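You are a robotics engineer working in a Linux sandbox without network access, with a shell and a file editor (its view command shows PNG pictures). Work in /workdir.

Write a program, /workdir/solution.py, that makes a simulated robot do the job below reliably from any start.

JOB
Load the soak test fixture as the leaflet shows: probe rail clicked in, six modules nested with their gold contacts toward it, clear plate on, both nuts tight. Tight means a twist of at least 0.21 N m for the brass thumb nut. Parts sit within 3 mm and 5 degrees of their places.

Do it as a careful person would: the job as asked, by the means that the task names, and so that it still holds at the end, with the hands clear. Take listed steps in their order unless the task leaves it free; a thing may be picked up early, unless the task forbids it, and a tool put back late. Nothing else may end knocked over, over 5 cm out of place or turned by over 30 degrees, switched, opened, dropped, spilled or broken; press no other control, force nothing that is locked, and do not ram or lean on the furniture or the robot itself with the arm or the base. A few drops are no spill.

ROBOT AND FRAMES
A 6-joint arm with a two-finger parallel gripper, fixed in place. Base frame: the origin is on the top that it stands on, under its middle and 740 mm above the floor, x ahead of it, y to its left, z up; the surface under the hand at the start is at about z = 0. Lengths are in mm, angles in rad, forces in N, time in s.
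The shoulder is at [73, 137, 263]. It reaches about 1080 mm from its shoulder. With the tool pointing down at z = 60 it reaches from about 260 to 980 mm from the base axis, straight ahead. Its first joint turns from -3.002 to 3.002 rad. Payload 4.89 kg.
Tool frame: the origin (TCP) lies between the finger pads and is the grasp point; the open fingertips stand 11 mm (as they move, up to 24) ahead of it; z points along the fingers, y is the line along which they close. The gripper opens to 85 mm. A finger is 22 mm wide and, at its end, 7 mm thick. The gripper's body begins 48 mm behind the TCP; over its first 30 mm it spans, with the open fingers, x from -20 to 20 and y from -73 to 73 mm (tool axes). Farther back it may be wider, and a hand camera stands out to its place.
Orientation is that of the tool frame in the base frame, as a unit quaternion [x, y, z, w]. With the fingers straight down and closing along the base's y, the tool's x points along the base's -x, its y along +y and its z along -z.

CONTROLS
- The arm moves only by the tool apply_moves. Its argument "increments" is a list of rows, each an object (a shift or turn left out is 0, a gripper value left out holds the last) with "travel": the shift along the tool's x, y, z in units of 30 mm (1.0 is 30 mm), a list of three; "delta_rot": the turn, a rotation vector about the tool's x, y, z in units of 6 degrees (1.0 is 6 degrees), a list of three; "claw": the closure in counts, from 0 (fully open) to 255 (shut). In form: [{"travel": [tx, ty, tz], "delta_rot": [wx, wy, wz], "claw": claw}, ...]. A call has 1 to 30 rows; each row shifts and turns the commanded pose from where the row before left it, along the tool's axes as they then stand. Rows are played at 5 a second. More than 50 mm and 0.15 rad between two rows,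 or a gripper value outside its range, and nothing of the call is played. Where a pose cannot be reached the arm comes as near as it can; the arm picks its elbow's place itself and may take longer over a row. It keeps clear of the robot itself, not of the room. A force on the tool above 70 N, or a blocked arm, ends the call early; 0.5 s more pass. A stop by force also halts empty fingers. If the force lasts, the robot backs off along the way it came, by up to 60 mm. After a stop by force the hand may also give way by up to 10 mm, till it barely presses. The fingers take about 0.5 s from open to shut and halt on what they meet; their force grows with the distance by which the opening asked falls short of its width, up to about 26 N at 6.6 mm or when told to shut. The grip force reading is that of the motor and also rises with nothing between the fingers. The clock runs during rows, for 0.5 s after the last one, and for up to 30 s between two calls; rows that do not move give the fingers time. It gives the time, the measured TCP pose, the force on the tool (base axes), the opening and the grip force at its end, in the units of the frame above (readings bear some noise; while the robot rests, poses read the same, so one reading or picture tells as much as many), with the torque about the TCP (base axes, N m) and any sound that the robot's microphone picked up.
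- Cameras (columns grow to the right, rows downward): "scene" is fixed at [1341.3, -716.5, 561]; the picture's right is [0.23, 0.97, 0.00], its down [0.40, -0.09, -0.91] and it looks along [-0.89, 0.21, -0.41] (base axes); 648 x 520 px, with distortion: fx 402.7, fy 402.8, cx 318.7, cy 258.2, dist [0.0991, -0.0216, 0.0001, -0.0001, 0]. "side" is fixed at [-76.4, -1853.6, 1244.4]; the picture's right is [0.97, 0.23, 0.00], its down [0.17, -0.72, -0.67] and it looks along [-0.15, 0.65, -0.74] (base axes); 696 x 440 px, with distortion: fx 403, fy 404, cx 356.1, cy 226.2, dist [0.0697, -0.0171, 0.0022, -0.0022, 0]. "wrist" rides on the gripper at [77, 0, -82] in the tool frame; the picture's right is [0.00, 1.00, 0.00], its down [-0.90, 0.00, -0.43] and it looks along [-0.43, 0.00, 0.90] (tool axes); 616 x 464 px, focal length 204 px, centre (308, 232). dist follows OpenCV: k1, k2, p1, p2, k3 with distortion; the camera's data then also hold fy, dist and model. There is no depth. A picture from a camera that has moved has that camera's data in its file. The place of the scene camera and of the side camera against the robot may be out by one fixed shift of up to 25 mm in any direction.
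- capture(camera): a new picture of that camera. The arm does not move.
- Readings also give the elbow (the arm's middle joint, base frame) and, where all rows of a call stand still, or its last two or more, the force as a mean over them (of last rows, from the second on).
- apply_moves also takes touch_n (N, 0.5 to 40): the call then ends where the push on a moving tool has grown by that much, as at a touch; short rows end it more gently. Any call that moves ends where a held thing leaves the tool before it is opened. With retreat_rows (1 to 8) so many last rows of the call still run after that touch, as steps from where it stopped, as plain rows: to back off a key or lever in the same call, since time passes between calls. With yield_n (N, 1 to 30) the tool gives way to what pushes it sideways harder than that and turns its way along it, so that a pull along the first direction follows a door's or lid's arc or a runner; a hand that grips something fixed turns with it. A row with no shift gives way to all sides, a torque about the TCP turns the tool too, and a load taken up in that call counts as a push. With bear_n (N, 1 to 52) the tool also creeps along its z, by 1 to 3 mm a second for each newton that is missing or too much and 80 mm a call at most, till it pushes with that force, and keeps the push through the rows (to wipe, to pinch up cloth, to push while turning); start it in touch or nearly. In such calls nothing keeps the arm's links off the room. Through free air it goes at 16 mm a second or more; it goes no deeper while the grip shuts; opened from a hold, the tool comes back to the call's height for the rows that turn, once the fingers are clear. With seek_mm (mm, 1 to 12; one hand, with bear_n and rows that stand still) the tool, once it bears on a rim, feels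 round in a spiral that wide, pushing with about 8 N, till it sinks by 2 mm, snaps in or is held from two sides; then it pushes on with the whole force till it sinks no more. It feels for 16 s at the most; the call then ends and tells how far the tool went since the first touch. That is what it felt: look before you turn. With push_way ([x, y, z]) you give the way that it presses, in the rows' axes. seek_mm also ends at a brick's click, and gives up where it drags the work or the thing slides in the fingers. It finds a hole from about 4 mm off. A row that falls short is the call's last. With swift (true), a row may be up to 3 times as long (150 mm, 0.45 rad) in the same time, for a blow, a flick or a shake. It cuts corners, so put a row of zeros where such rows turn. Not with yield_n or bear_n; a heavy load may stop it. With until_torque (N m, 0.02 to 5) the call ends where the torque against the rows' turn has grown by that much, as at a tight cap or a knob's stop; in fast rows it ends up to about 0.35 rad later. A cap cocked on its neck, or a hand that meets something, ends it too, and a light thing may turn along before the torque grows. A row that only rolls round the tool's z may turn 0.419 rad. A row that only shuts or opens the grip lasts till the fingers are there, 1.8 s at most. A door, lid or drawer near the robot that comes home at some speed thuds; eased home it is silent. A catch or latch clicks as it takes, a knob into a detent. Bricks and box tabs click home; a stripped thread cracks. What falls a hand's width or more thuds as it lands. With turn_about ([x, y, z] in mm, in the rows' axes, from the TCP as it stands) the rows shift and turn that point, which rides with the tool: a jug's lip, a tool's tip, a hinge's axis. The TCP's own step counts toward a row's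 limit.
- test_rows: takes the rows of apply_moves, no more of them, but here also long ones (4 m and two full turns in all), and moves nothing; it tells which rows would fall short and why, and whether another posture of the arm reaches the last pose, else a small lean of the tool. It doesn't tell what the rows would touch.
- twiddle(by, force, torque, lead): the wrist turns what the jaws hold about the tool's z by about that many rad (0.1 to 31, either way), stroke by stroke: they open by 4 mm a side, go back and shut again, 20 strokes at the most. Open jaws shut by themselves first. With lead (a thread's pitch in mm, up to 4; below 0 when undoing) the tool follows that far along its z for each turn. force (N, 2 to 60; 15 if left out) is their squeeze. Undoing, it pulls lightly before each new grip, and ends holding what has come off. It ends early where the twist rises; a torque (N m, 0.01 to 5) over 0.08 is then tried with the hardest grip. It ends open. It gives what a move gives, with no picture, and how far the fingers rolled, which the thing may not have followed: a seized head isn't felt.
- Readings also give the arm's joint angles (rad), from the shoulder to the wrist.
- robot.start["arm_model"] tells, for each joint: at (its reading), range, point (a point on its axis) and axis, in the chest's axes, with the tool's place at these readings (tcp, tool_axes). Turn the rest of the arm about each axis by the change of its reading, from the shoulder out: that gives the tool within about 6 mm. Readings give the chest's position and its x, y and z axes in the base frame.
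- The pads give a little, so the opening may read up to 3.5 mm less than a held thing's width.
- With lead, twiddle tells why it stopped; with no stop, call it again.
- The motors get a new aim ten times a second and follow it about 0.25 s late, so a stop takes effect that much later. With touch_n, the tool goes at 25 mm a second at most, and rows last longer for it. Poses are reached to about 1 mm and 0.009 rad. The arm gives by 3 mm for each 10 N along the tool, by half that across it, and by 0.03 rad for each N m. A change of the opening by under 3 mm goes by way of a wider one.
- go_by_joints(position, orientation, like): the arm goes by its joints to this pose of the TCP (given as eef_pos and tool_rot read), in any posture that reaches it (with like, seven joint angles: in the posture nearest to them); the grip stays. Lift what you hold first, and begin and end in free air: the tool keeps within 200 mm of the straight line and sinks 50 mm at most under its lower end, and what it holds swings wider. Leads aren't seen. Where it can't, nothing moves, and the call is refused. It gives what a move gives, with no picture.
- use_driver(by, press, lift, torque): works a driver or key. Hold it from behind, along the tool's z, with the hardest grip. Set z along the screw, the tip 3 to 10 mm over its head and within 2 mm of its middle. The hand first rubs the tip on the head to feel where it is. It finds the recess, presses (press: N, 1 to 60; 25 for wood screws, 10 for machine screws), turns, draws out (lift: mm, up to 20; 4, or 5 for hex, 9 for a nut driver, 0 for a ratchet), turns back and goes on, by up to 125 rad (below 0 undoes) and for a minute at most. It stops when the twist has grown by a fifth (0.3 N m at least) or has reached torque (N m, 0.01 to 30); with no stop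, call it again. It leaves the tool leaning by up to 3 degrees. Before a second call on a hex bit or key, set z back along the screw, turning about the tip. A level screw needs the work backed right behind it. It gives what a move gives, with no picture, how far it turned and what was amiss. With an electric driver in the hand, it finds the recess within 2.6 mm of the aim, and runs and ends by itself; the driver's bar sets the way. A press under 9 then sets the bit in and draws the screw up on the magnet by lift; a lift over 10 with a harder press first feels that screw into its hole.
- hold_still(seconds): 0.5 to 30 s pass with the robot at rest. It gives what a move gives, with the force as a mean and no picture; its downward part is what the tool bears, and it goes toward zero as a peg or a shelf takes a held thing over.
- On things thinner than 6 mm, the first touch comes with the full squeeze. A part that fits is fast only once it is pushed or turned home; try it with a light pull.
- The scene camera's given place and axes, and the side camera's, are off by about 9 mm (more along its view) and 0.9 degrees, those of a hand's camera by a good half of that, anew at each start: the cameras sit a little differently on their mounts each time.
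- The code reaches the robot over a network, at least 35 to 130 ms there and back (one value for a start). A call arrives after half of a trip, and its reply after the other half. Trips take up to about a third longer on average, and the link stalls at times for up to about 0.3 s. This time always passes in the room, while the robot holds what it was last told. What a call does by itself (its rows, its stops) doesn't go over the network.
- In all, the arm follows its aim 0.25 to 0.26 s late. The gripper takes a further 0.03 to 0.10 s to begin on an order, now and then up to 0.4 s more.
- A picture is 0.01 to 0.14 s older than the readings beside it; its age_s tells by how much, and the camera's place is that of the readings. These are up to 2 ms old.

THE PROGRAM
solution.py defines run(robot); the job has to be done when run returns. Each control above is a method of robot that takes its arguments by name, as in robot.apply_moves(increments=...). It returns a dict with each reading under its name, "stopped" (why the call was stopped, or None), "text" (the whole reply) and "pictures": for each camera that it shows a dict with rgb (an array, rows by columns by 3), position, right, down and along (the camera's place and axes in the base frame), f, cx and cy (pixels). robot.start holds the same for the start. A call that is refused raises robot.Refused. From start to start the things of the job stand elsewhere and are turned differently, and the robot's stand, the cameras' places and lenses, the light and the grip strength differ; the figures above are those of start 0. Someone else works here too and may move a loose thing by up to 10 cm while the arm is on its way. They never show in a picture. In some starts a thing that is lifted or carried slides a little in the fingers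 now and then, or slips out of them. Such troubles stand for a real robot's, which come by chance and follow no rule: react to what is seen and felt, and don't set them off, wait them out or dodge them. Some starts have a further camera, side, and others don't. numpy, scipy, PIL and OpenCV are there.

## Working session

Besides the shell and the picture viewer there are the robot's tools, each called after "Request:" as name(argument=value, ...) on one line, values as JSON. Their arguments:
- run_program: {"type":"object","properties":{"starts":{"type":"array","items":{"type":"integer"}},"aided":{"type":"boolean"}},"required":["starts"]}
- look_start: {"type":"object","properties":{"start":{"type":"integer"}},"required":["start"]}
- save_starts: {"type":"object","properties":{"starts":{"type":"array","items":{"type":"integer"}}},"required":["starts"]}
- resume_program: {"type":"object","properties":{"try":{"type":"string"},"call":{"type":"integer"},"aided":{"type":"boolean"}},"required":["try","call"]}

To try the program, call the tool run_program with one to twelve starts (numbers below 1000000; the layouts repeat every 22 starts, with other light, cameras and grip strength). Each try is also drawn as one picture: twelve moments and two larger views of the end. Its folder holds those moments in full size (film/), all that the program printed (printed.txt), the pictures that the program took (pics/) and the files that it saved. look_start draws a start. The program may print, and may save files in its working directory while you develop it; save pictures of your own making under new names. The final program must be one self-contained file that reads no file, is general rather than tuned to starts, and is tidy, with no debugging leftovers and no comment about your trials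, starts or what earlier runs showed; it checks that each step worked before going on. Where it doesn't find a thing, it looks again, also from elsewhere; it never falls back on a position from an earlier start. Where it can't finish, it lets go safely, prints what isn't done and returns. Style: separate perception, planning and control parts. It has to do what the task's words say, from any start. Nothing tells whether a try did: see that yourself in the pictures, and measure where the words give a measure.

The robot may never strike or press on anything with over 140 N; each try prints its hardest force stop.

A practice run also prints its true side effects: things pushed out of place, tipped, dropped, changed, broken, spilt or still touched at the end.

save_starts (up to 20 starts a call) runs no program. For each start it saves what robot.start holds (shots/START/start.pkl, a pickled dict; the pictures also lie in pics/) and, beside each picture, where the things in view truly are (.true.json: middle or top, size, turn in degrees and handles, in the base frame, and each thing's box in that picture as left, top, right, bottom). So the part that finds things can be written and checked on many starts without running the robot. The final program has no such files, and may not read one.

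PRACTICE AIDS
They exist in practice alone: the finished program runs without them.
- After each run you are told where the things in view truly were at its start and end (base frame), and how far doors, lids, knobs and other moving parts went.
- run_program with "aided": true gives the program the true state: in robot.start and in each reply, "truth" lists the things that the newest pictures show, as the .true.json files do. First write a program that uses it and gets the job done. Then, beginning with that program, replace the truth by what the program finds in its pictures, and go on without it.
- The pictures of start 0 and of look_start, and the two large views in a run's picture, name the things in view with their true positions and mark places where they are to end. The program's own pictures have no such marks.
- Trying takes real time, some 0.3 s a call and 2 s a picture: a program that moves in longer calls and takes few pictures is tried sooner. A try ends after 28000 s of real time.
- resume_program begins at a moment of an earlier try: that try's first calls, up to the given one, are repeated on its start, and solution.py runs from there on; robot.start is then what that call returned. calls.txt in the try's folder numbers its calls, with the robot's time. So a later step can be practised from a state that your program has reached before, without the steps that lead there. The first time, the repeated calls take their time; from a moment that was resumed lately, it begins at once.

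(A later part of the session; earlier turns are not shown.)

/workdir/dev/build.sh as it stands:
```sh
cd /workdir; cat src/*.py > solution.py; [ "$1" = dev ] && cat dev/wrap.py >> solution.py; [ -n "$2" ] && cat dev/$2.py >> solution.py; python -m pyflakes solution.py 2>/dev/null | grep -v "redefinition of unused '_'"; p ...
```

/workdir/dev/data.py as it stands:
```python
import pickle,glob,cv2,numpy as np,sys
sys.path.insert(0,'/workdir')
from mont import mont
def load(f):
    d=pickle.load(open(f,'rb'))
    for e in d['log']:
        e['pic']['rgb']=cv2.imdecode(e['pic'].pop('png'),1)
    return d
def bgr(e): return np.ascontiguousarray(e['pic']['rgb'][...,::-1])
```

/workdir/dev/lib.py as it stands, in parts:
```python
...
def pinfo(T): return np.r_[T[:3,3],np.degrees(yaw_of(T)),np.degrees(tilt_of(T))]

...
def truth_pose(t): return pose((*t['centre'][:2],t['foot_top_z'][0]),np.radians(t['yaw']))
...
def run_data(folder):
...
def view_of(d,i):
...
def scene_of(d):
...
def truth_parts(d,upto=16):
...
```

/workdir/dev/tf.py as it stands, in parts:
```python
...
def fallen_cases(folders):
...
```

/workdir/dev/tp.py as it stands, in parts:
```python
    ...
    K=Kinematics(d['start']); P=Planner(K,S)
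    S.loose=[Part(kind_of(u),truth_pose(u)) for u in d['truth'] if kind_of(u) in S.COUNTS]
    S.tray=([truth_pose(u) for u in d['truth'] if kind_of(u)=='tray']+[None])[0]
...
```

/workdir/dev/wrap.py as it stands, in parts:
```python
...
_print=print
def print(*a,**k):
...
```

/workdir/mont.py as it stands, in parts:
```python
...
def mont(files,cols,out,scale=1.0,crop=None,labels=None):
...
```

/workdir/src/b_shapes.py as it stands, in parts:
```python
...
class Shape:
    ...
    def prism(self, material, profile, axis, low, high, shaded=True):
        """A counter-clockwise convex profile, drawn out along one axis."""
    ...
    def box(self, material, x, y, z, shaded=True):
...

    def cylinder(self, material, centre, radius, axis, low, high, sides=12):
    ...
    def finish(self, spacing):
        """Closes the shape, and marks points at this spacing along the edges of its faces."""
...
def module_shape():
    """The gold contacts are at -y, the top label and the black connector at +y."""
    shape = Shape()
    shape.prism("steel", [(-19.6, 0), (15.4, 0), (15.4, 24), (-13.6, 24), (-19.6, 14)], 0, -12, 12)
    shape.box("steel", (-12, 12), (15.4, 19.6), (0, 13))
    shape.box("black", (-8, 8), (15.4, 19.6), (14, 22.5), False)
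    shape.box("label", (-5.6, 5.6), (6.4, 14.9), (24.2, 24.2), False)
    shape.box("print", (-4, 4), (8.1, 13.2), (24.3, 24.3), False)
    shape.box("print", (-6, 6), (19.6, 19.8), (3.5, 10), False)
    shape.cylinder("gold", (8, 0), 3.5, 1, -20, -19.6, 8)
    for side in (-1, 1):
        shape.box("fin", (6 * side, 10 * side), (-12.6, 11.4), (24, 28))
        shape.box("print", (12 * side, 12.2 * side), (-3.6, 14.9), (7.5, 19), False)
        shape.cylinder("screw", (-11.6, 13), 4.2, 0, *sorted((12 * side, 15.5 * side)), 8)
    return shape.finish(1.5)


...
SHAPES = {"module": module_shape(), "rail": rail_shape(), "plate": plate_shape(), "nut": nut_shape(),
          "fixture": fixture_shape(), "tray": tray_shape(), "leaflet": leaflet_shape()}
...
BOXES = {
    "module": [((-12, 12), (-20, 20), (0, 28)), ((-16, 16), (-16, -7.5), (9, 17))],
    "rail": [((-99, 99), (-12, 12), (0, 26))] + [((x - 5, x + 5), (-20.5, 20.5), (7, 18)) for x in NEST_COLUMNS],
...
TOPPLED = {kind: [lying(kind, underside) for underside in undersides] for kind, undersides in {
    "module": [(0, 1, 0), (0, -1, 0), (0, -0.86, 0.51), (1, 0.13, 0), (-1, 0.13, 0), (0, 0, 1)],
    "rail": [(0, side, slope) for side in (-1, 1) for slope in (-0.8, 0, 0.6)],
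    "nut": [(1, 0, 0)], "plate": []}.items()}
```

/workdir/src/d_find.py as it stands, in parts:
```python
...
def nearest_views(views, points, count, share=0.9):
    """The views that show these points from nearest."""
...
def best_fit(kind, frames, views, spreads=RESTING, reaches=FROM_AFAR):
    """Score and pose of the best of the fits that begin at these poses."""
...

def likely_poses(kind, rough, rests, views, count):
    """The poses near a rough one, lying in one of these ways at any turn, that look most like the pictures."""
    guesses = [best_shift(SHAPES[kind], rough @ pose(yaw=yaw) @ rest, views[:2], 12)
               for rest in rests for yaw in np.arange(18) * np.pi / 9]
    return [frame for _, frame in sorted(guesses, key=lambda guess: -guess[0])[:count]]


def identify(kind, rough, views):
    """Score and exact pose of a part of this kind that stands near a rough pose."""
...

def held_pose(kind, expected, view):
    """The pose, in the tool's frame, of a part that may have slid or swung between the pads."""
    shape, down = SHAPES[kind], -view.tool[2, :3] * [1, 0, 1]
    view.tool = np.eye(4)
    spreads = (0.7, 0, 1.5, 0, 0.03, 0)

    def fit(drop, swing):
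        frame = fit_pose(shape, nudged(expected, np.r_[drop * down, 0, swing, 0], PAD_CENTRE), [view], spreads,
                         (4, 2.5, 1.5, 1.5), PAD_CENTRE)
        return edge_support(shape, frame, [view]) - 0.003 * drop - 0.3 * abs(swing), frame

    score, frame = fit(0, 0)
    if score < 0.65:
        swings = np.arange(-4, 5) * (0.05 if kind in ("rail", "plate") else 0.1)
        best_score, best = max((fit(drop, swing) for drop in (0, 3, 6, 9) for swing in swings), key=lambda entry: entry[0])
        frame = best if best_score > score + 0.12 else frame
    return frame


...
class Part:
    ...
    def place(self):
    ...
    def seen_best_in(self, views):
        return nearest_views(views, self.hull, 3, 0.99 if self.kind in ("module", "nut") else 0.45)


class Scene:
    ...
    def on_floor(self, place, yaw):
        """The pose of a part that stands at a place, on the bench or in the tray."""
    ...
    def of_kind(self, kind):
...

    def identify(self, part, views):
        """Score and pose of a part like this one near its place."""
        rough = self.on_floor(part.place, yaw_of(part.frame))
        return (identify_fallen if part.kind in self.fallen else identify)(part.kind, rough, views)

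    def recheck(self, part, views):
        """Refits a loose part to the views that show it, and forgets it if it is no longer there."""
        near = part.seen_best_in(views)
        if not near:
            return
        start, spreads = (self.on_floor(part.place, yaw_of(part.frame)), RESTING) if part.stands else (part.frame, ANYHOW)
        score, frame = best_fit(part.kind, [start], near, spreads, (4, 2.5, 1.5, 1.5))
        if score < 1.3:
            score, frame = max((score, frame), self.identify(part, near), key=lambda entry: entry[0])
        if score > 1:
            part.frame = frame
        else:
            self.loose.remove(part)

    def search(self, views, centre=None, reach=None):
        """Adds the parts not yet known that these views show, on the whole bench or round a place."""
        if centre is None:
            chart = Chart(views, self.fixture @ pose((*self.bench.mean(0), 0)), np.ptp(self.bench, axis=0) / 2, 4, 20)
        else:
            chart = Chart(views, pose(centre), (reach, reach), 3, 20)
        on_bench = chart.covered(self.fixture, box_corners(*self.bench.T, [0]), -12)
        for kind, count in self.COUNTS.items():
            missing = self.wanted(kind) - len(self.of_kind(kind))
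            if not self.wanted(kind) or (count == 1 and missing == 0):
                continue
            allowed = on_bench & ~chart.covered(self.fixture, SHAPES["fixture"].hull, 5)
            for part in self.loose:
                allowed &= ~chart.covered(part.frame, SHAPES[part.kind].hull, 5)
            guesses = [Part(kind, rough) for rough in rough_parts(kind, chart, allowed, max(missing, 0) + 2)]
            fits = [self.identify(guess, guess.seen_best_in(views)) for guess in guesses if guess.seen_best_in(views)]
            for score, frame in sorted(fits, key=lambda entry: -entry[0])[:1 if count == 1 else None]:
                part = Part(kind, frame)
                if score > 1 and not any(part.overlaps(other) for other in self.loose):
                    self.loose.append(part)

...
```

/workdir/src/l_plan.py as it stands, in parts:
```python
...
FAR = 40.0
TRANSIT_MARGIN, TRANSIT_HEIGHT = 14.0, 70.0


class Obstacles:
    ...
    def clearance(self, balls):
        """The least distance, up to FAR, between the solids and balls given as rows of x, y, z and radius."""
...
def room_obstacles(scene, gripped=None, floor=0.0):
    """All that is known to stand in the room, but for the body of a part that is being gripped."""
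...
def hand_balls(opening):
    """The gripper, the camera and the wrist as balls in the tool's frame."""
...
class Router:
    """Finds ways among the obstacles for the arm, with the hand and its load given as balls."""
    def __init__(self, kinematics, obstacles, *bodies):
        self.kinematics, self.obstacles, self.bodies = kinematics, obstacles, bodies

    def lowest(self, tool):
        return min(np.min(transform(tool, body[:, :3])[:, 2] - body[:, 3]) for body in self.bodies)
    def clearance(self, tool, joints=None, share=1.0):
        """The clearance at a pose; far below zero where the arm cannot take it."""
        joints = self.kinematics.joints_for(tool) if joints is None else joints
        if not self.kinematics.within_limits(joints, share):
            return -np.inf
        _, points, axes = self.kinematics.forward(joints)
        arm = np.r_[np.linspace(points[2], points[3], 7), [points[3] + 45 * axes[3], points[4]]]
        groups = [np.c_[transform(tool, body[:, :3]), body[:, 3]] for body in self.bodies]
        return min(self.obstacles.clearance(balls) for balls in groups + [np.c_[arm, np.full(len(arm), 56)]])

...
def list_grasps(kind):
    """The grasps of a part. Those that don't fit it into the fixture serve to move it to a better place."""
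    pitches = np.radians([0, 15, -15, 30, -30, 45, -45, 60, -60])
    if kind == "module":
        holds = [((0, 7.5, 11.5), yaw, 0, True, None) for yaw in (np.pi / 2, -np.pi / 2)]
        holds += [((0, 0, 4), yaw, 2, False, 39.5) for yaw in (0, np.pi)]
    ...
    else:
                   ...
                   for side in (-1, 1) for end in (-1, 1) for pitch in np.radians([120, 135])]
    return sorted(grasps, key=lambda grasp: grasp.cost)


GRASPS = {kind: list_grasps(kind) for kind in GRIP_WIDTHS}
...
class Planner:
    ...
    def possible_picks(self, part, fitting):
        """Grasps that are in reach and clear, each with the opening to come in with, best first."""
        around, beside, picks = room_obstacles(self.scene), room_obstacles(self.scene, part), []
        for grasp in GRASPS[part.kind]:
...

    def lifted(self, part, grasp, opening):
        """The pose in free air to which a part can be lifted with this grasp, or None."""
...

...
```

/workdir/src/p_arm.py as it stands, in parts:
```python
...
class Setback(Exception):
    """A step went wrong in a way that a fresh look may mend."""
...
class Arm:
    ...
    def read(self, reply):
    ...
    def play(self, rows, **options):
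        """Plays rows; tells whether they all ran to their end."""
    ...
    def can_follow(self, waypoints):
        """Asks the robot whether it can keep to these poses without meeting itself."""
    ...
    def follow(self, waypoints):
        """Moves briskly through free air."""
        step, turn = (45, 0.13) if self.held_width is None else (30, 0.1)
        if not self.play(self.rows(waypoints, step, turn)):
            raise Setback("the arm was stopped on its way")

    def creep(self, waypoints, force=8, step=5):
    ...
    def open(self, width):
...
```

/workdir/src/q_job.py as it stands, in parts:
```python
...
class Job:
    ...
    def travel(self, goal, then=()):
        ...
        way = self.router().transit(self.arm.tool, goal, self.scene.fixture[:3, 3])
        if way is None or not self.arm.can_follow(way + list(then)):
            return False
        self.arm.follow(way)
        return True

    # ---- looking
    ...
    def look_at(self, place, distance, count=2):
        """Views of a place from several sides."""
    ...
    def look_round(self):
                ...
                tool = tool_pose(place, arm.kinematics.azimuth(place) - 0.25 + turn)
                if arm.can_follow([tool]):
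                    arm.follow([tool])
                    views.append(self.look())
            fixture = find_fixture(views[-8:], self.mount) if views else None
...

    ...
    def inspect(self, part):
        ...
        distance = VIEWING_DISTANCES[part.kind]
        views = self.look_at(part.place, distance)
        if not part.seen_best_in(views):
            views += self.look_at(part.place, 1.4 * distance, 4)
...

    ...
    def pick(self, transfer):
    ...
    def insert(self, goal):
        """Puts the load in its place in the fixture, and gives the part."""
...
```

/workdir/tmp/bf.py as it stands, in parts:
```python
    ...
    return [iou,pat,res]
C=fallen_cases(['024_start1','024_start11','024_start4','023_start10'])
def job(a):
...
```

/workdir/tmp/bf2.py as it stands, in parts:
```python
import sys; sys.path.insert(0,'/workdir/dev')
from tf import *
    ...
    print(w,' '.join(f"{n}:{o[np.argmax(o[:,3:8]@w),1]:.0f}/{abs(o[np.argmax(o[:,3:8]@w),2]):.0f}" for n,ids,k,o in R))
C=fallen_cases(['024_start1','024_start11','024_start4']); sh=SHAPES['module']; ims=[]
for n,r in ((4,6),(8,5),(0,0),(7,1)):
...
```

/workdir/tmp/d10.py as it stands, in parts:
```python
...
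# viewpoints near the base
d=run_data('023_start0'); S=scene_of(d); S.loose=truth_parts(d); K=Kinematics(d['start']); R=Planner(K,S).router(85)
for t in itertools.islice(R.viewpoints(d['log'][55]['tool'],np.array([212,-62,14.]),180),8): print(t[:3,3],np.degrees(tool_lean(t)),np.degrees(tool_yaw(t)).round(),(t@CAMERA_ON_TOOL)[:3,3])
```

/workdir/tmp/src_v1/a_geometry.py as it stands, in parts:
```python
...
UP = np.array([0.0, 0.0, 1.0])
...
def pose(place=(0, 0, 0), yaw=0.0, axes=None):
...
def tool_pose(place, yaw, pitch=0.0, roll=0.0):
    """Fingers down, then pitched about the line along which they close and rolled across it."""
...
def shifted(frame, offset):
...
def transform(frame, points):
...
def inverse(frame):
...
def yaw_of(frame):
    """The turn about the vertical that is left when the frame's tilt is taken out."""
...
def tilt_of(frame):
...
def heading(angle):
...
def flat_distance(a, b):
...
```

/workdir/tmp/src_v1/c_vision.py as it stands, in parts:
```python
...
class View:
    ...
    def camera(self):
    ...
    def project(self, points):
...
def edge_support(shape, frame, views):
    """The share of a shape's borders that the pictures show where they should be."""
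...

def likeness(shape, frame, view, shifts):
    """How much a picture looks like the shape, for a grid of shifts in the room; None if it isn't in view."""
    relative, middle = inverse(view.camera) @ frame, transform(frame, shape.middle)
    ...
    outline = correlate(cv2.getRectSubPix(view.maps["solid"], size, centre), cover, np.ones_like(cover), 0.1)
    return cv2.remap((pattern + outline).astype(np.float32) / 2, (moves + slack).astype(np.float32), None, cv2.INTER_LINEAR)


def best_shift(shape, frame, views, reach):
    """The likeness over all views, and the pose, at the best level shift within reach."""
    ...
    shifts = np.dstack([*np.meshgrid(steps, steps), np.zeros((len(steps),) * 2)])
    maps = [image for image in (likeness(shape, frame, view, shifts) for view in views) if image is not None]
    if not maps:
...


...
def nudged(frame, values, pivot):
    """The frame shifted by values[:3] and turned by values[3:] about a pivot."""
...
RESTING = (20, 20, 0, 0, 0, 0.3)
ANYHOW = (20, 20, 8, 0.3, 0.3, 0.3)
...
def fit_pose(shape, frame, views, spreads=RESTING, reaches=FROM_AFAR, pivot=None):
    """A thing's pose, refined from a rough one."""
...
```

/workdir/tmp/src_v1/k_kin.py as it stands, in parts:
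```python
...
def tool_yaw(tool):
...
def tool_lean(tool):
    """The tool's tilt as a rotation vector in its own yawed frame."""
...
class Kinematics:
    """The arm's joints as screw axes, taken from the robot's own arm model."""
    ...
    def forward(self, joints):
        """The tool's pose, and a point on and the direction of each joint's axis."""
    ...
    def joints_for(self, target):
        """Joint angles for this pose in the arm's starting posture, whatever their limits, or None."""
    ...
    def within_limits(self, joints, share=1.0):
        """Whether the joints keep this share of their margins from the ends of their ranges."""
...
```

View /workdir/tmp/a.png

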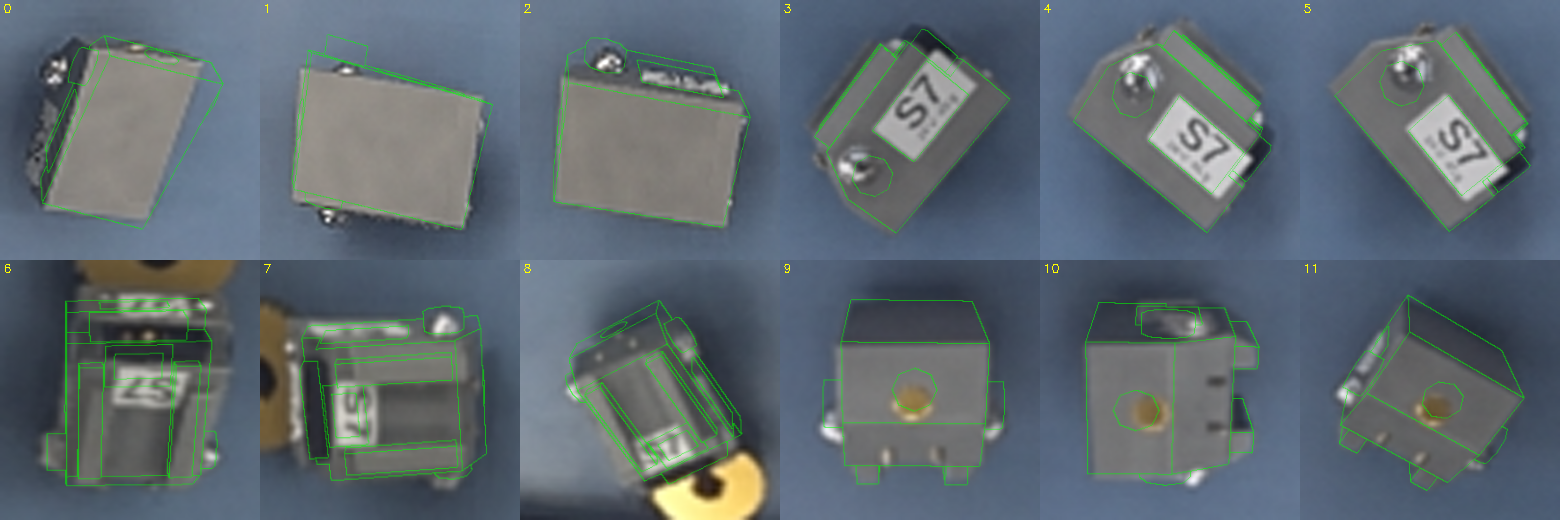

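```bash
cd /workdir; cat > tmp/bf3.py <<'E'
import sys; sys.path.insert(0,'/workdir/dev')
from tf import *
C=fallen_cases(['024_start1','024_start11','024_start4','023_start10']); sh=SHAPES['module']; ims=[]
def rect(v,fr,o,a,b,half=(24,18)):
    u,w=np.meshgrid(np.arange(-half[0],half[0],.125),np.arange(half[1],-half[1],-.125))
    pts=np.array(o)+u[...,None]*a+w[...,None]*b
    at=v.project(transform(fr,pts)).astype(np.float32)
    im=cv2.remap(v.rgb,at,None,cv2.INTER_CUBIC).clip(0,255).astype(np.uint8)[...,::-1].copy()
    for g in range(-20,21,5):
        x=int((g+half[0])*8); y=int((half[1]-g)*8); im[::4,x]=(0,255,0); 
        if 0<=y<im.shape[0]: im[y,::4]=(0,255,0)
    return im
X,Y,Z=np.eye(3)
for n,r,o,a,b in ((3,5,(12,0,15),Y,Z),(11,5,(12,0,15),Y,Z),(5,5,(12,0,15),Y,Z),(7,1,(0,-19.6,15),X,Z),(9,1,(0,-19.6,15),X,Z),(6,6,(0,0,0),Y,X),(2,3,(0,19.6,15),X,Z),(1,3,(0,19.6,15),X,Z)):
    f,k,V,S=C[n]; V=V[:4]; rough=S.on_floor(np.array(k[0]),0)
    fits=[fit_pose(sh,st,V,ANYHOW,(4,3,2,1.5,1.5)) for st in likely_poses('module',rough,[([np.eye(4)]+TOPPLED['module'])[r]],V,4)]
    fr=max(fits,key=lambda f:edge_support(sh,f,V)); print(n,round(edge_support(sh,fr,V),2),transform(fr,sh.middle)-k[0],-fr[2,:3])
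    nrm=np.cross(a,b); v=max(V,key=lambda v:abs(np.dot(fr[:3,:3]@nrm,v.camera[:3,3]-k[0]))/np.linalg.norm(v.camera[:3,3]-k[0])**2)
    ims.append(rect(v,fr,o,a,b))
mont(ims,4,'tmp/a.png')
E
python tmp/bf3.py
```

```text
3 0.63 [0.25 0.81 0.86] [-0.99  0.15  0.01]
11 0.63 [-0.02  0.11  1.03] [-0.99  0.16  0.01]
5 0.7 [-0.28 -0.11  0.37] [-0.97  0.03 -0.22]
7 0.42 [ 0.11 -0.14 -0.18] [-0.01  1.   -0.01]
9 0.53 [-0.33  0.23 -0.4 ] [-0.    1.    0.02]
6 0.49 [-0.24  0.27  0.08] [0.02 0.   1.  ]
2 0.69 [-0.53 -0.35 -0.38] [ 0.02 -0.87  0.5 ]
1 0.71 [ 0.67 -0.1  -0.6 ] [ 0.   -0.87  0.49]
```

View /workdir/tmp/a.png

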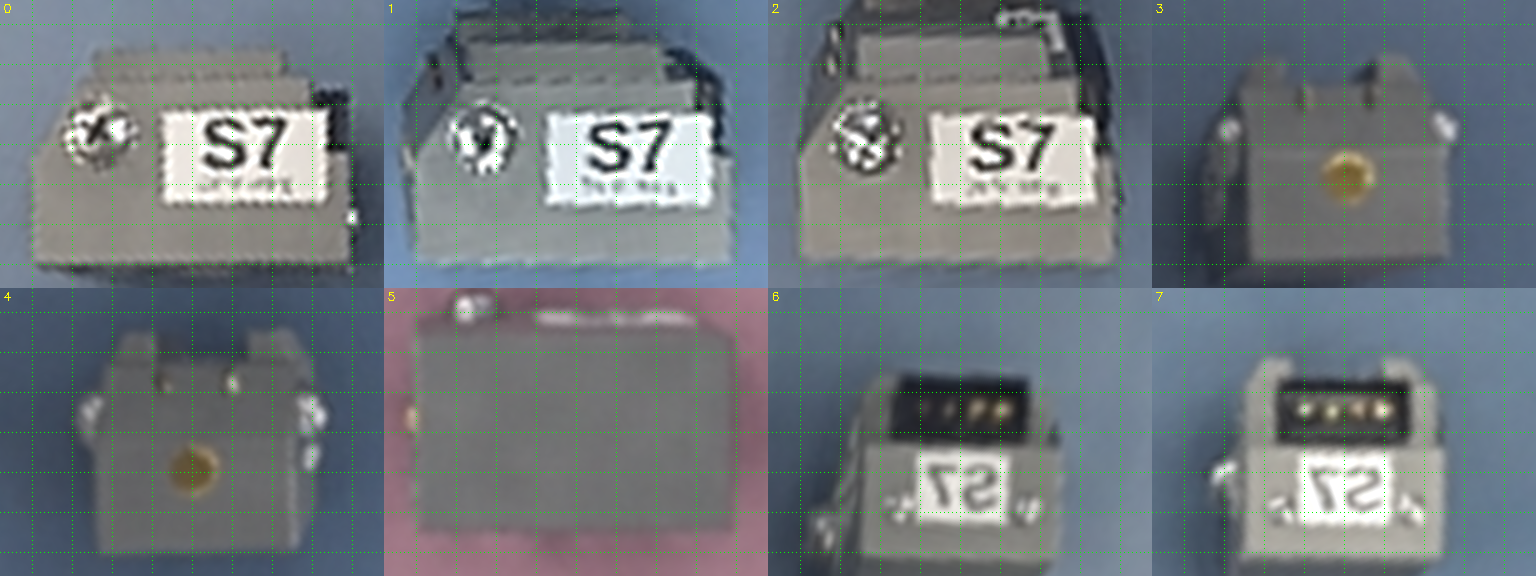

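```bash
cd /workdir; cat > dev/tu.py <<'E'
from lib import *
from multiprocessing import Pool
# accuracy of upright module identification from the inspect / far views of logged runs
def job(f):
    d=run_data(f); S=scene_of(d); out=[]; L=d['log']
    groups=[(i,i+1) for i in range(16,min(len(L)-1,60)) if L[i]['tag']==['inspect']==L[i+1]['tag'] and L[i-1]['tag']!=['inspect']]
    for g in groups+[tuple(range(16))]:
        V=[view_of(d,i) for i in g]
        for p in (truth_parts(d) if len(g)>2 else [Part('module',truth_pose(t)) for t in L[g[0]]['truth'] if 'module' in t['name'] and t['tilt']<2]):
            near=p.seen_best_in(V)
            if p.kind!='module' or p.frame[2,3]>6 or not near or (len(g)==2 and (len(near)<2 or np.linalg.norm(near[0].camera[:3,3]-p.place)>200)): continue
            s,fr=identify('module',S.on_floor(p.place+[3,-2,0],0),near); e=inverse(p.frame)@fr
            out.append([len(g),s,edge_support(SHAPES['module'],fr,near),e[0,3],e[1,3],np.degrees(yaw_of(e))])
    return out
with Pool(2) as p: R=np.array(sum(p.map(job,['023_start0','023_start1','023_start11','023_start15','023_start3','021_start2']),[]))
for n in (2,16):
    r=R[R[:,0]==n,1:]; print(n,len(r),'mean',r.mean(0),'sd',r.std(0),'min',r.min(0),'max',r.max(0))
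E
python dev/tu.py; python - <<'E'
def sub(f,a,b):
    s=open(f).read(); assert s.count(a)==1,(f,a[:60],s.count(a)); open(f,'w').write(s.replace(a,b))
B='/workdir/src/b_shapes.py'
s=open(B).read(); a=s.index('    shape.prism("steel", [(-19.6'); b=s.index('    return shape.finish(1.5)',a)
s=s[:a]+'''    shape.prism("steel", [(-19.8, 0), (15, 0), (15, 23.6), (-14, 23.6), (-19.8, 14)], 0, -12.3, 12.3)
    shape.box("steel", (-12.3, 12.3), (15, 19.8), (0, 14))
    shape.box("black", (-8.3, 8.3), (15, 19.6), (14, 21.8), False)
    shape.box("label", (-5.6, 5.6), (6.4, 14.9), (23.8, 23.8), False)
    shape.box("print", (-4, 4), (8.1, 13.2), (23.9, 23.9), False)
    shape.box("print", (-5.8, 5.8), (19.8, 20), (3.6, 12.4), False)
    shape.cylinder("gold", (10.6, 0), 3.3, 1, -20.2, -19.8, 8)
    for side in (-1, 1):
        shape.box("fin", (6 * side, 10 * side), (-12.3, 11.4), (23.6, 28))
        shape.box("print", (12.3 * side, 12.5 * side), (-3.6, 17), (7.5, 19.2), False)
        shape.cylinder("screw", (-11.6, 16), 3.8, 0, *sorted((12.3 * side, 15.3 * side)), 8)
'''+s[b:]
s=s.replace("((-16, 16), (-16, -7.5), (9, 17))","((-16, 16), (-16, -7.5), (12, 20))")
open(B,'w').write(s)
E
python dev/tu.py
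```

```text
2 44 mean [ 1.4   0.68 -0.09  0.05 -0.2 ] sd [0.08 0.04 0.4  0.34 0.89] min [ 1.21  0.54 -1.33 -0.88 -3.84] max [1.51 0.77 0.63 0.51 1.79]
16 36 mean [1.2  0.6  0.64 0.04 2.94] sd [ 0.2   0.13  2.54  2.51 22.41] min [  0.65   0.17  -1.14 -13.21 -58.79] max [ 1.48  0.78 10.48  5.75 85.98]
2 44 mean [ 1.42  0.72 -0.06  0.11 -0.01] sd [0.08 0.05 0.38 0.35 0.53] min [ 1.24  0.6  -0.96 -0.98 -1.53] max [1.53 0.82 0.62 0.6  0.91]
16 36 mean [ 1.25  0.67  0.19 -0.09 -1.44] sd [0.18 0.11 1.7  1.91 8.37] min [  0.65   0.19  -1.04 -10.97 -50.56] max [1.49 0.82 9.77 1.38 1.19]
```

```bash
cd /workdir; python - <<'E'
def sub(f,a,b):
    s=open(f).read(); assert s.count(a)==1,(f,a[:60],s.count(a)); open(f,'w').write(s.replace(a,b))
C='src/c_vision.py'; D='src/d_find.py'; L='src/l_plan.py'; Q='src/q_job.py'; B='src/b_shapes.py'
s=open(D).read(); a=s.index('def likely_poses'); b=s.index('def held_pose')
s=s[:a]+'''def likely_poses(kind, rough, rest, views, count, detail=0.5):
    """The poses near a rough one, lying in this way at any turn, that look most like the pictures."""
    guesses = [best_shift(SHAPES[kind], rough @ pose(yaw=yaw) @ rest, views[:2], 12, detail)
               for yaw in np.arange(18) * np.pi / 9]
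    return [frame for _, frame in sorted(guesses, key=lambda guess: -guess[0])[:count]]


def identify(kind, rough, views):
    """Score and exact pose of a part of this kind that stands near a rough pose."""
    if kind != "module":
        return best_fit(kind, [rough], views)
    return best_fit(kind, likely_poses(kind, rough, np.eye(4), views, 2), views, reaches=(3, 2, 1.5))


def identify_fallen(kind, rough, views, guess):
    """The same for a part that may have fallen over or may lean on something, with a guess at its pose."""
    shape, standing = SHAPES[kind], identify(kind, rough, views)
    if standing[0] > 1.3:
        return standing
    starts = [guess] + [nudged(standing[1], np.r_[UP * 5, 0.3 * heading(angle)], transform(standing[1], shape.middle))
                        for angle in np.arange(6) * np.pi / 3]
    for rest in TOPPLED[kind]:
        starts += likely_poses(kind, rough, rest, views, 4, 0.15) if kind in ("module", "nut") else [rough @ rest]

    def ranked(frames, spreads, reaches):
        fits = [fit_pose(shape, frame, views, spreads, reaches) for frame in frames]
        return sorted(((edge_support(shape, frame, views), frame) for frame in fits), key=lambda entry: -entry[0])

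    level = ranked(starts, RESTING, (3, 2, 1.5))
    support, frame = ranked([frame for _, frame in level[:6]] + starts[:7], ANYHOW, (3, 2.5, 2, 1.5, 1.5))[0]
    differs = tilt_of(frame) > 0.1 or frame[2, 3] > rough[2, 3] + 4
    if differs and support > edge_support(shape, standing[1], views) + 0.08:
        return support / 0.42, frame
    return standing


'''+s[b:]
open(D,'w').write(s)
sub(C,'''def likeness(shape, frame, view, shifts):
    """How much a picture looks like the shape, for a grid of shifts in the room; None if it isn't in view."""''','''def likeness(shape, frame, view, shifts, detail):
    """How much a picture looks like the shape, for a grid of shifts in the room; None if it isn't in view.

    `detail` is the weight of the pattern on the shape against that of its outline."""''')
sub(C,'''    return cv2.remap((pattern + outline).astype(np.float32) / 2, (moves + slack).astype(np.float32), None, cv2.INTER_LINEAR)


def best_shift(shape, frame, views, reach):''','''    both = (detail * pattern + (1 - detail) * outline).astype(np.float32)
    return cv2.remap(both, (moves + slack).astype(np.float32), None, cv2.INTER_LINEAR)


def best_shift(shape, frame, views, reach, detail=0.5):''')
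sub(C,'likeness(shape, frame, view, shifts) for','likeness(shape, frame, view, shifts, detail) for')
sub(D,'''    def identify(self, part, views):
        """Score and pose of a part like this one near its place."""
        rough = self.on_floor(part.place, yaw_of(part.frame))
        return (identify_fallen if part.kind in self.fallen else identify)(part.kind, rough, views)
''','''    def identify(self, part, views, may_have_fallen):
        """Score and pose of a part like this one near its place."""
        rough = self.on_floor(part.place, yaw_of(part.frame))
        if may_have_fallen and part.kind in self.fallen:
            return identify_fallen(part.kind, rough, views, part.frame)
        return identify(part.kind, rough, views)
''')
sub(D,'''        start, spreads = (self.on_floor(part.place, yaw_of(part.frame)), RESTING) if part.stands else (part.frame, ANYHOW)
        score, frame = best_fit(part.kind, [start], near, spreads, (4, 2.5, 1.5, 1.5))
        if score < 1.3:
            score, frame = max((score, frame), self.identify(part, near), key=lambda entry: entry[0])
''','''        score, frame = 0, self.on_floor(part.place, yaw_of(part.frame))
        if part.stands:
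            score, frame = best_fit(part.kind, [frame], near, reaches=(4, 2.5, 1.5, 1.5))
        if score < 1.3:
            score, frame = max((score, frame), self.identify(part, near, True), key=lambda entry: entry[0])
''')
sub(D,'''            fits = [self.identify(guess, guess.seen_best_in(views)) for guess in guesses if guess.seen_best_in(views)]
''','''            fits = [self.identify(guess, guess.seen_best_in(views), missing > 0)
                    for guess in guesses if guess.seen_best_in(views)]
''')
sub(D,"return nearest_views(views, self.hull, 3,","return nearest_views(views, self.hull, 3 if self.stands else 4,")
sub(B,'''(1, 0.13, 0), (-1, 0.13, 0), (0, 0, 1)],''','''(0, 0, 1)]
              + [(side, *slope) for side in (-1, 1) for slope in ((0.15, 0), (0, -0.23))],''')
E
cat > tmp/bf.py <<'E'
import sys; sys.path.insert(0,'/workdir/dev')
from tf import *
from multiprocessing import Pool
sh=SHAPES['module']
C=fallen_cases(['024_start1','024_start11','024_start4','023_start10'])
def job(a):
    n,ids=a; f,k,V,S=C[n]; V=[V[i] for i in ids]; rough=S.on_floor(np.array(k[0])+[3,-3,0],0); t0=time.time()
    s,fr=identify_fallen('module',rough,V,rough)
    return f"{n}({k[1]}):{s:.2f}/{np.linalg.norm(transform(fr,sh.middle)-k[0]):.0f}/{abs(np.degrees(tilt_of(fr))-k[1]):.0f}"+(f' {time.time()-t0:.0f}s' if n==1 else '')
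with Pool(2) as p:
    for ids in ([0,1],[0,1,2],[3,4],[2,3,4,5]): print(ids,' '.join(p.map(job,[(n,ids) for n,c in enumerate(C) if max(ids)<len(c[2])])),flush=True)
E
python tmp/bf.py
```

```text
[0, 1] 0(24):1.77/1/0 1(118):1.78/2/1 8s 2(118):1.85/1/1 3(90):1.87/1/0 4(180):1.96/1/2 5(76):1.94/1/2 6(180):1.63/2/2 7(90):1.46/0/1 8(76):1.72/3/2 9(90):1.49/1/1 10(90):1.60/1/0 11(90):1.50/1/2
[0, 1, 2] 0(24):1.74/1/1 1(118):1.85/1/1 11s 2(118):1.78/1/1 4(180):1.98/1/2 5(76):1.88/1/1 6(180):1.60/1/1 7(90):1.39/0/0 8(76):1.69/6/8 9(90):1.50/1/1 10(90):1.57/1/0 11(90):1.63/1/2
[3, 4] 0(24):1.75/1/0 1(118):1.71/1/1 9s 2(118):1.81/2/2 4(180):1.83/1/3 5(76):1.76/1/2 7(90):1.15/0/0 8(76):1.85/1/2 9(90):1.51/1/0 10(90):1.49/3/4
[2, 3, 4, 5] 0(24):1.73/2/0 1(118):1.78/1/1 16s 2(118):1.81/1/2 4(180):1.81/1/1 7(90):1.30/1/0 9(90):1.57/1/0 10(90):1.47/1/0
```

```bash
cd /workdir; python - <<'E'
def sub(f,a,b):
    s=open(f).read(); assert s.count(a)==1,(f,a[:60],s.count(a)); open(f,'w').write(s.replace(a,b))
L='src/l_plan.py'; Q='src/q_job.py'
s=open(L).read(); a=s.index('        around, beside, picks = room'); b=s.index('    def lifted')
s=s[:a]+'''        def lean(grasp):
            return np.arccos(np.clip(-(part.frame @ grasp.taking)[2, 2], -1, 1))

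        def cost(grasp):
            return grasp.cost + 2.5 * max(0.0, lean(grasp) - 0.8) + 0.6 * part.failed_grasps.count(grasp)

        around, beside, picks = room_obstacles(self.scene), room_obstacles(self.scene, part), []
        usable = [grasp for grasp in GRASPS[part.kind]
                  if (grasp.fits or not fitting) and lean(grasp) < 1.15 and part.failed_grasps.count(grasp) < 2]
        for grasp in sorted(usable, key=cost):
            tool = part.frame @ grasp.taking
            joints = self.kinematics.joints_for(tool) if len(picks) < 14 else None
            if joints is None or Router(self.kinematics, beside, hand_balls(grasp.width)).clearance(tool, joints) < 1.5:
                continue
            openings = grasp.width + grasp.spare + np.array([20, 14, 10, 7])
            room = [min(Router(self.kinematics, around, hand_balls(opening)).clearance(tool, joints), 2.4)
                    for opening in openings]
            if max(room) >= 1.5:
                narrower = int(np.argmax(room))
                picks.append((cost(grasp) + 0.4 * narrower + 0.02 * abs(joints[5]), grasp, openings[narrower]))
        return [(grasp, opening) for _, grasp, opening in sorted(picks, key=lambda pick: pick[0])]

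'''+s[b:]
open(L,'w').write(s)
sub(L,"    return sorted(grasps, key=lambda grasp: grasp.cost)\n","    return grasps\n")
sub(Q,"        views = self.look_at(part.place, distance)\n        if not part.seen","        views = self.look_at(part.place, distance, 2 if part.stands else 4)\n        if not part.seen")
E
python tmp/dt.py
cat > dev/oor.py <<'E'

def run(robot):
    d=pickle.load(open('/workdir/runs/024_start15/data.pkl','rb')) if False else None
    arm=Arm(robot); K=arm.kinematics
    _print(robot.start['joint angles'],arm.tool[:3,3],np.degrees(tool_lean(arm.tool)),np.degrees(tool_yaw(arm.tool)),K.limits)
    for name,t in (('up',shifted(arm.tool,UP*40)),('straight',tool_pose(arm.tool[:3,3]+UP*30,tool_yaw(arm.tool)))):
        rows=arm.rows([t],45,.13); _print(name,robot.test_rows(increments=rows)['text'][:300])
    for dy in (-1.5,1.5):
        t=tool_pose(arm.tool[:3,3]+[-30,60,30],tool_yaw(arm.tool)+dy); rows=arm.rows([t],45,.13); _print(dy,robot.test_rows(increments=rows)['text'][:300])
    r=robot.apply_moves(increments=rows); _print(r['text'][:400])
E
bash dev/build.sh dev oor
```

```text
module [-0.  1. -0.]  fit [-0. 60.]->[ -0. -30.] 0s| park [-0. 60.]->[  0. -30.] fit [0. 0.]->[0. 0.] 1s| park [ -0. -45.]->[ -0. -45.] park [ -0. -45.]->[ -0. -45.] park [ -0. -45.]->[ -0. -45.] 1s
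module [-0. -1. -0.]  fit [ 0. 45.]->[  0. -45.] 0s| fit [ 0. 45.]->[  0. -45.] 0s| fit [  0. -45.]->[ 0. 45.] 0s
module [-0.   -0.86  0.51]  park [  0. -14.]->[  0. -45.] park [  0. -30.]->[ 0. 60.] fit [0. 0.]->[0. 0.] 4s| park [  0. -14.]->[  0. -45.] fit [ 0. 45.]->[  0. -45.] 1s| park [ 0. 14.]->[ 0. 45.] fit [  0. -45.]->[ 0. 45.] 2s
module [-0. -0.  1.]  park [-0. 45.]->[  0. -45.] park [  0. -30.]->[-0. 60.] fit [0. 0.]->[0. 0.] 2s| park [ 0. 45.]->[  0. -45.] park [  0. -30.]->[-0. 60.] fit [0. 0.]->[0. 0.] 2s| park [-0. 45.]->[ -0. -45.] fit [-0. 60.]->[ -0. -30.] 1s
module [-0.99  0.15 -0.  ]  park [ -9. -45.]->[ 0. 45.] fit [0. 0.]->[0. 0.] 0s| park [ 9. 45.]->[  0. -45.] fit [0. 0.]->[0. 0.] 1s| park [ 9. 45.]->[  0. -45.] fit [0. 0.]->[0. 0.] 1s
module [-0.97 -0.   -0.22]  park [-0. 47.]->[ -0. -30.] fit [0. 0.]->[0. 0.] 1s| park [-0. 47.]->[  0. -30.] fit [0. 0.]->[0. 0.] 1s| park [-0. 47.]->[ -0. -30.] fit [0. 0.]->[0. 0.] 1s
module [ 0.99  0.15 -0.  ]  park [-9. 45.]->[  0. -45.] fit [0. 0.]->[0. 0.] 1s| park [  9. -45.]->[ 0. 45.] fit [0. 0.]->[0. 0.] 0s| park [-9. 45.]->[  0. -45.] fit [0. 0.]->[0. 0.] 1s
module [ 0.97 -0.   -0.22]  park [ 0. 47.]->[ -0. -30.] fit [0. 0.]->[0. 0.] 1s| park [ -0. -47.]->[-0. 30.] fit [0. 0.]->[0. 0.] 1s| park [ 0. 47.]->[ -0. -30.] fit [0. 0.]->[0. 0.] 1s
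1921 solution.py
```

Request:
resume_program(try="024_start15", call=135)

```text
start 15: the program ran to its end; ended at 224 s after 5 calls; force stops 0; side effects: none; picture: runs/025_start15/film.png
truly, at the start (base frame, mm): silver sensor module middle [926.0, 413.0, 14.0], turned 119.0 degrees; silver sensor module middle [703.0, 189.0, 14.0], turned -20.0 degrees; silver sensor module middle [651.0, 66.0, 14.0], turned 26.0 degrees; silver sensor module middle [754.0, 293.0, 18.0], turned -167.0 degrees; silver sensor module middle [705.0, 100.0, 14.0], turned -164.0 degrees; silver sensor module middle [455.0, 265.0, 14.0], turned 33.0 degrees; clear hold-down plate middle [282.0, -39.0, 19.0], turned -121.0 degrees; white probe rail middle [462.0, -126.0, 13.0], turned 52.0 degrees; brass thumb nut middle [592.0, 336.0, 7.0], turned 69.0 degrees; brass thumb nut middle [638.0, 373.0, 7.0], turned 73.0 degrees
truly, at the end (base frame, mm): silver sensor module middle [926.0, 413.0, 14.0], turned 119.0 degrees; silver sensor module middle [703.0, 189.0, 14.0], turned -20.0 degrees; silver sensor module middle [705.0, 65.0, 15.0], turned -89.0 degrees; silver sensor module middle [754.0, 293.0, 18.0], turned -167.0 degrees; silver sensor module middle [702.0, 109.0, 14.0], turned -171.0 degrees; silver sensor module middle [455.0, 265.0, 14.0], turned 33.0 degrees; clear hold-down plate middle [282.0, -39.0, 19.0], turned -121.0 degrees; white probe rail middle [537.0, 143.0, 34.0], turned 48.0 degrees; brass thumb nut middle [592.0, 336.0, 7.0], turned 69.0 degrees; brass thumb nut middle [638.0, 373.0, 7.0], turned 73.0 degrees; leaflet middle [737.0, -84.0, 133.0], turned -135.0 degrees; pink antistatic tray middle [774.0, 308.0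, 5.0], turned -135.0 degrees
[0.267, 0.813, 0.0, 1.997, 3.274, 2.615, 1.054] [639.9  80.6 120.5] [  0.6 -63.3  -0. ] -60.54195109858018 [[-3.   3. ]
 [-1.7  2. ]
 [ 0.   2.9]
 [-1.2  4.8]
 [-3.   3. ]
 [-3.1  3.1]]
up would fall short: row 1 (row 1: the arm would meet the robot's body; short by 5.0 mm and 0.0 rad; no clear posture reaches the last pose from here; it does with the tool turned by [0.122, 0.157, -0.157] rad about the base axes)
straight every row is in reach
-1.5 would fall short: row 1 (row 1: the arm would meet the robot's body; short by 3.0 mm and 0.07 rad; another posture of the arm reaches the last pose)
1.5 every row is in reach
t: 224.3
eef_pos: [609.3, 141.8, 151.8]
tool_rot: [-0.22, 0.976, 0.0, 0.0]
ft_force: [-0.3, -0.1, 0.4]
ft_torque: [0.0, 0.01, -0.01]
opening: 85.1
grip_force: 0.0
joint angles: [0.014, 0.387, 0.0, 1.918, 2.306, 1.571, -0.429]
elbow: [219.1, 6.9, 654.7]
joints allow a turn about the tool's z of: [3.491, -2.618]
chest position: [-0.2, 0.1, 262.9]
chest axes: [[1.0, 0.0, 0.0], [0.0, 1.0, 0.0], [0.0,
```

```bash
cd /workdir; cat > tmp/sc.py <<'E'
import sys; sys.path.insert(0,'/workdir/dev')
from lib import *
d=run_data('024_start15'); K=Kinematics(d['start'])
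def rep(j,name):
    tool,p,a=K.forward(np.array(j)); hb=hand_balls(85); hb=hb[hb[:,3]>5]; H=transform(tool,hb[:,:3])
    out=[]
    for seg in ((p[1],p[2]),(p[2],p[3])):
        pts=np.linspace(*seg,30); D=np.linalg.norm(H[:,None]-pts,axis=2)-hb[:,3:]; D=D[:-7].min(),D[-7:].min(1); out.append(D)
    print(name,np.array(j),out)
    return p,a
p,a=rep([0.267,0.813,1.997,3.274,2.615,1.054],'stuck'); print(p,a,K.points)
rep(K.home,'home')
rep(K.joints_for(tool_pose((225,-33,245),0.0)),'refused?')
rep(K.joints_for(tool_pose((300,-100,60),0.0)),'ok')
E
python tmp/sc.py; grep -h "cannot follow" runs/02[134]*/log.txt | cut -d']' -f2 | awk '{print $4,$5,$6,$7}' | sort | uniq -c | sort -rn | head -20
```

```text
stuck [0.27 0.81 2.   3.27 2.62 1.05] [(np.float64(423.5657122762013), array([448.32, 410.29, 388.81, 369.14, 341.24, 477.73, 458.39])), (np.float64(75.11126506272012), array([110.95,  79.74,  77.96,  90.2 , 103.06, 123.95, 111.02]))]
[[ 59.8    0.1  262.9 ]
 [ 23.44 133.25 262.9 ]
 [355.7   88.29 555.06]
 [478.86 121.97 184.4 ]
 [445.3  244.47 184.38]
 [576.11 190.63 184.16]] [[ 0.    0.    1.  ]
 [-0.26  0.96  0.  ]
 [-0.26  0.96 -0.  ]
 [ 0.26 -0.96  0.  ]
 [-0.86 -0.24 -0.45]
 [ 0.44 -0.77 -0.45]] [[ 59.8   0.1 262.9]
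 [-15.3 115.9 262.9]
 [104.1  37.2 684. ]
 [402.5 230.9 519.3]
 [333.3 337.4 519.3]
 [417.2 391.9 419.3]]
home [0.58 0.14 1.87 2.   1.57 0.58] [(np.float64(449.0614618983871), array([474.98, 452.98, 448.54, 442.42, 424.57, 410.84, 439.21])), (np.float64(189.33894076441607), array([213.59, 169.98, 144.06, 124.39, 103.67, 204.73, 194.86]))]
refused? [-1.12 -1.15  2.59  1.45  1.57 -1.12] [(np.float64(42.87812642217172), array([ 89.49,  92.  , 124.79, 160.28, 188.14,  93.04, 102.35])), (np.float64(219.55196744852367), array([213.59, 169.98, 144.07, 124.4 , 103.68, 151.19, 162.77]))]
ok [-0.94  0.1   2.83  2.94  1.57 -0.94] [(np.float64(209.51474203426187), array([236.65, 201.56, 187.21, 178.66, 160.44, 194.4 , 203.25])), (np.float64(226.0401115879145), array([213.59, 169.98, 144.07, 124.4 , 103.68, 149.62, 161.88]))]
      2 [ 76.1 -151.2 207.6
      2 [ 35.9 -163.4 207.6
      1 [226. -33. 244.8 
      1 [226. -32.9 244.8 
      1 [224.8 -24.3 244.8 
      1 [224.8 -24.2 244.8 
      1 [222.8 -41.1 244.8 
      1 [222.7 -41.1 244.8 
      1 [178.6 140.1 244.8 
      1 [170.1 142.4 244.8 
      1 [ 77.5 -150.4 207.6
      1 [ 76.9 -150.7 207.6
      1 [ 76.8 -150.9 207.6
      1 [ 76.3 -151.1 207.6
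      1 [ 75.3 -151.8 207.6
      1 [ 75.3 -151.7 207.6
      1 [ 74.7 -152.1 207.6
      1 [ 74.6 -152.2 207.6
      1 [ 74.4 -152.3 207.6
      1 [ 74.3 -152.3 207.6
```

```bash
cd /workdir; python - <<'E'
def sub(f,a,b):
    s=open(f).read(); assert s.count(a)==1,(f,a[:60],s.count(a)); open(f,'w').write(s.replace(a,b))
L='src/l_plan.py'; Q='src/q_job.py'; P='src/p_arm.py'
sub(L,'''        self.kinematics, self.obstacles, self.bodies = kinematics, obstacles, bodies
''','''        self.kinematics, self.obstacles, self.bodies = kinematics, obstacles, bodies
        self.bulk = bodies[0][bodies[0][:, 3] > 12]
''')
sub(L,'''        arm = np.r_[np.linspace(points[2], points[3], 7), [points[3] + 45 * axes[3], points[4]]]
''','''        upper_arm, forearm = (points[i] + np.outer(np.arange(9) / 8, points[i + 1] - points[i]) for i in (1, 2))
        gaps = np.linalg.norm(transform(tool, self.bulk[:, :3]) - np.r_[upper_arm, forearm][:, None], axis=2) - self.bulk[:, 3]
        if gaps.min() < SELF_DISTANCE + 10 * share:
            return -np.inf
        arm = np.r_[forearm, [points[3] + 45 * axes[3], points[4]]]
''')
sub(L,"TRANSIT_MARGIN, TRANSIT_HEIGHT = 14.0, 70.0\n","TRANSIT_MARGIN, TRANSIT_HEIGHT = 14.0, 70.0\nSELF_DISTANCE = 80.0\n")
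sub(P,'''        """Moves briskly through free air."""
        step, turn = (45, 0.13) if self.held_width is None else (30, 0.1)
        if not self.play(self.rows(waypoints, step, turn)):
            raise Setback("the arm was stopped on its way")
''','''        """Moves briskly through free air; tells whether the poses were all in reach."""
        step, turn = (45, 0.13) if self.held_width is None else (30, 0.1)
        arrived = self.play(self.rows(waypoints, step, turn))
        if self.stopped:
            raise Setback("the arm was stopped on its way")
        return arrived
''')
sub(Q,'''        if way is None or not self.arm.can_follow(way + list(then)):
            return False
        self.arm.follow(way)
        return True
''','''        return way is not None and self.arm.can_follow(way + list(then)) and self.arm.follow(way)
''')
sub(Q,'''                if arm.can_follow([tool]):
                    arm.follow([tool])
''','''                if arm.can_follow([tool]) and arm.follow([tool]):
''')
E
sed -i 's/S.loose=\[Part(kind_of(u)/S.fallen=set(); S.loose=[Part(kind_of(u)/' dev/tp.py; (python dev/tp.py 0 > tmp/o0 & python dev/tp.py 1 > tmp/o1; wait); cat tmp/o0 tmp/o1 | cut -c1-200
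```

```text
7 5s FAIL rail[186. -99.  13.] m:0/20/223 m:0/20/221 m:0/20/223 m:0/20/223 m:30/20/421 m:0/20/223 p:15/20/223 n:0/20/221 n:0/20/221
0 8s r:0/20/223 m:0/20/221 m:0/20/221 m:0/20/221 m:45/20/224 m:45/20/221 m:0/20/223 p:0/20/223 n:0/20/221 n:0/20/221
2 5s r:0/20/223 m:0/20/221 m:0/20/221 m:0/20/221 m:0/20/221 m:0/20/223 m:15/20/223 p:30/20/423 n:0/20/221 n:0/20/221
4 5s r:0/20/221 m:0/20/221 m:0/20/221 m:0/20/221 m:0/20/221 m:0/20/223 m:0/20/221 p:0/20/223 n:0/20/221 n:0/20/221
6 5s r:0/20/223 m:0/20/221 m:0/20/221 m:0/20/223 m:0/20/223 m:0/20/221 m:0/20/223 p:15/20/423 n:0/20/221 n:0/20/221
9 5s r:0/20/223 m:0/20/223 m:0/20/223 m:0/20/223 m:0/20/223 m:0/20/221 m:0/20/223 p:15/20/221 n:0/20/221 n:0/20/221
11 5s r:0/20/223 m:0/20/221 m:0/20/221 m:0/20/221 m:0/20/221 m:0/20/221 m:0/20/221 p:30/14/423 n:0/20/221 n:0/20/221
19 5s r:30/20/423 m:0/20/221 m:0/20/221 m:0/20/221 m:0/20/221 m:0/20/223 m!reloc:13/26/421 m:0/20/223 p:15/20/221 n:0/20/223 n:0/20/221
1 5s r:0/20/223 m:0/20/221 m:0/20/221 m:0/20/223 m:0/20/221 m:0/20/223 m:15/20/223 p:30/20/423 n:0/20/221 n:0/20/221
3 6s r:0/20/223 m:0/20/221 m:0/20/221 m:0/20/221 m:0/20/221 m:0/20/223 m:0/20/221 p:15/20/423 n:0/20/221 n:0/20/221
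5 4s r:0/20/223 m:0/20/221 m:0/20/221 m:0/20/223 m:0/20/221 m:0/20/223 m:0/20/221 p:0/20/223 n:0/20/221 n:0/20/221
8 5s r:0/20/223 m:0/20/221 m:0/20/221 m:0/20/221 m:15/20/221 m:15/20/223 m:0/20/221 p:15/20/223 n:0/20/221 n:0/20/221
10 6s r:0/20/223 m:0/20/221 m:0/20/223 m:0/20/221 m:0/20/223 m:0/20/221 m:0/20/221 p:30/20/423 n:0/20/221 n!reloc:15/20/221 n:0/20/221
12 3s r:0/20/223 m:0/20/221 m:0/20/221 m:0/20/221 m:0/20/221 m:0/20/221 m:0/20/221 p:15/20/223 n:0/20/221 n:0/20/221
```

```bash
cd /workdir; grep -E "CHOOSE|grip|>>" runs/023_start7/log.txt | head -5 | cut -c1-200; cat > tmp/d7.py <<'E'
import sys; sys.path.insert(0,'/workdir/dev')
from lib import *
d=run_data('023_start7'); S=scene_of(d); S.loose=truth_parts(d)
K=Kinematics(d['start']); P=Planner(K,S)
part=S.of_kind('rail')[0]; print(pinfo(part.frame),[(p.kind,p.place.round()) for p in S.loose if flat_distance(p.place,part.place)<250])
beside=room_obstacles(S,part)
for g in GRASPS['rail']:
    tool=part.frame@g.taking; j=K.joints_for(tool)
    if j is None or not K.within_limits(j,0.3): continue
    R=Router(K,beside,hand_balls(24)); SELF_DISTANCE=0; c=R.clearance(tool,j,.3)
    if c<0: continue
    _,p,a=K.forward(j); L=np.r_[np.linspace(p[1],p[2],9),np.linspace(p[2],p[3],9)]
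    gaps=(np.linalg.norm(transform(tool,R.bulk[:,:3])-L[:,None],axis=2)-R.bulk[:,3])
    print(tool[:3,3],np.degrees(tool_lean(tool))[:2],round(np.arccos(-tool[2,2]),2),round(c,1),K.within_limits(j),round(gaps.min()),j)
E
python tmp/d7.py
```

```text
[88|17] CHOOSE rail [185.6 -99.1   0.   82.6   0. ] RELOCATE [212.4 375.4   0.   37.6   0. ] lean [30.8 55.2] open 46.6  TRUTH d[-0.4 -0.1  0.1] dyaw -0.4 tilt 0
[106|18]   grip 28.4 20.6 F [-0.8 -0.   4.2] BAD
[108|18] >> Trying again: the fingers missed the rail.
[122|19] CHOOSE rail [184.  -99.1   0.   83.4   0. ] RELOCATE [212.4 375.4   0.   38.4   0. ] lean [30.8 55.2] open 43.6  TRUTH d[-0.   0.9  0.1] dyaw -0.6 tilt 0
[140|20]   grip 28.3 20.9 F [ 0.3 -0.1  2.6] BAD
[186. -99.   0. -97.   0.] [('rail', array([186., -99.,  13.]))]
[206.37  -6.86  37.91] [-26.93 -27.87] 0.68 0.5 False 104 [-0.13  0.35  2.79  2.7   2.1   1.56]
[205.34  -1.76  36.77] [-28.46 -41.66] 0.88 6.3 False 100 [0.1  0.48 2.72 2.57 2.24 1.83]
[206.37  -6.86  37.91] [26.93 27.87] 0.68 0.4 False 104 [-0.13  0.35  2.79  2.7   2.1  -1.58]
[205.34  -1.76  36.77] [28.46 41.66] 0.88 6.3 False 86 [ 0.1   0.48  2.72  2.57  2.24 -1.31]
```

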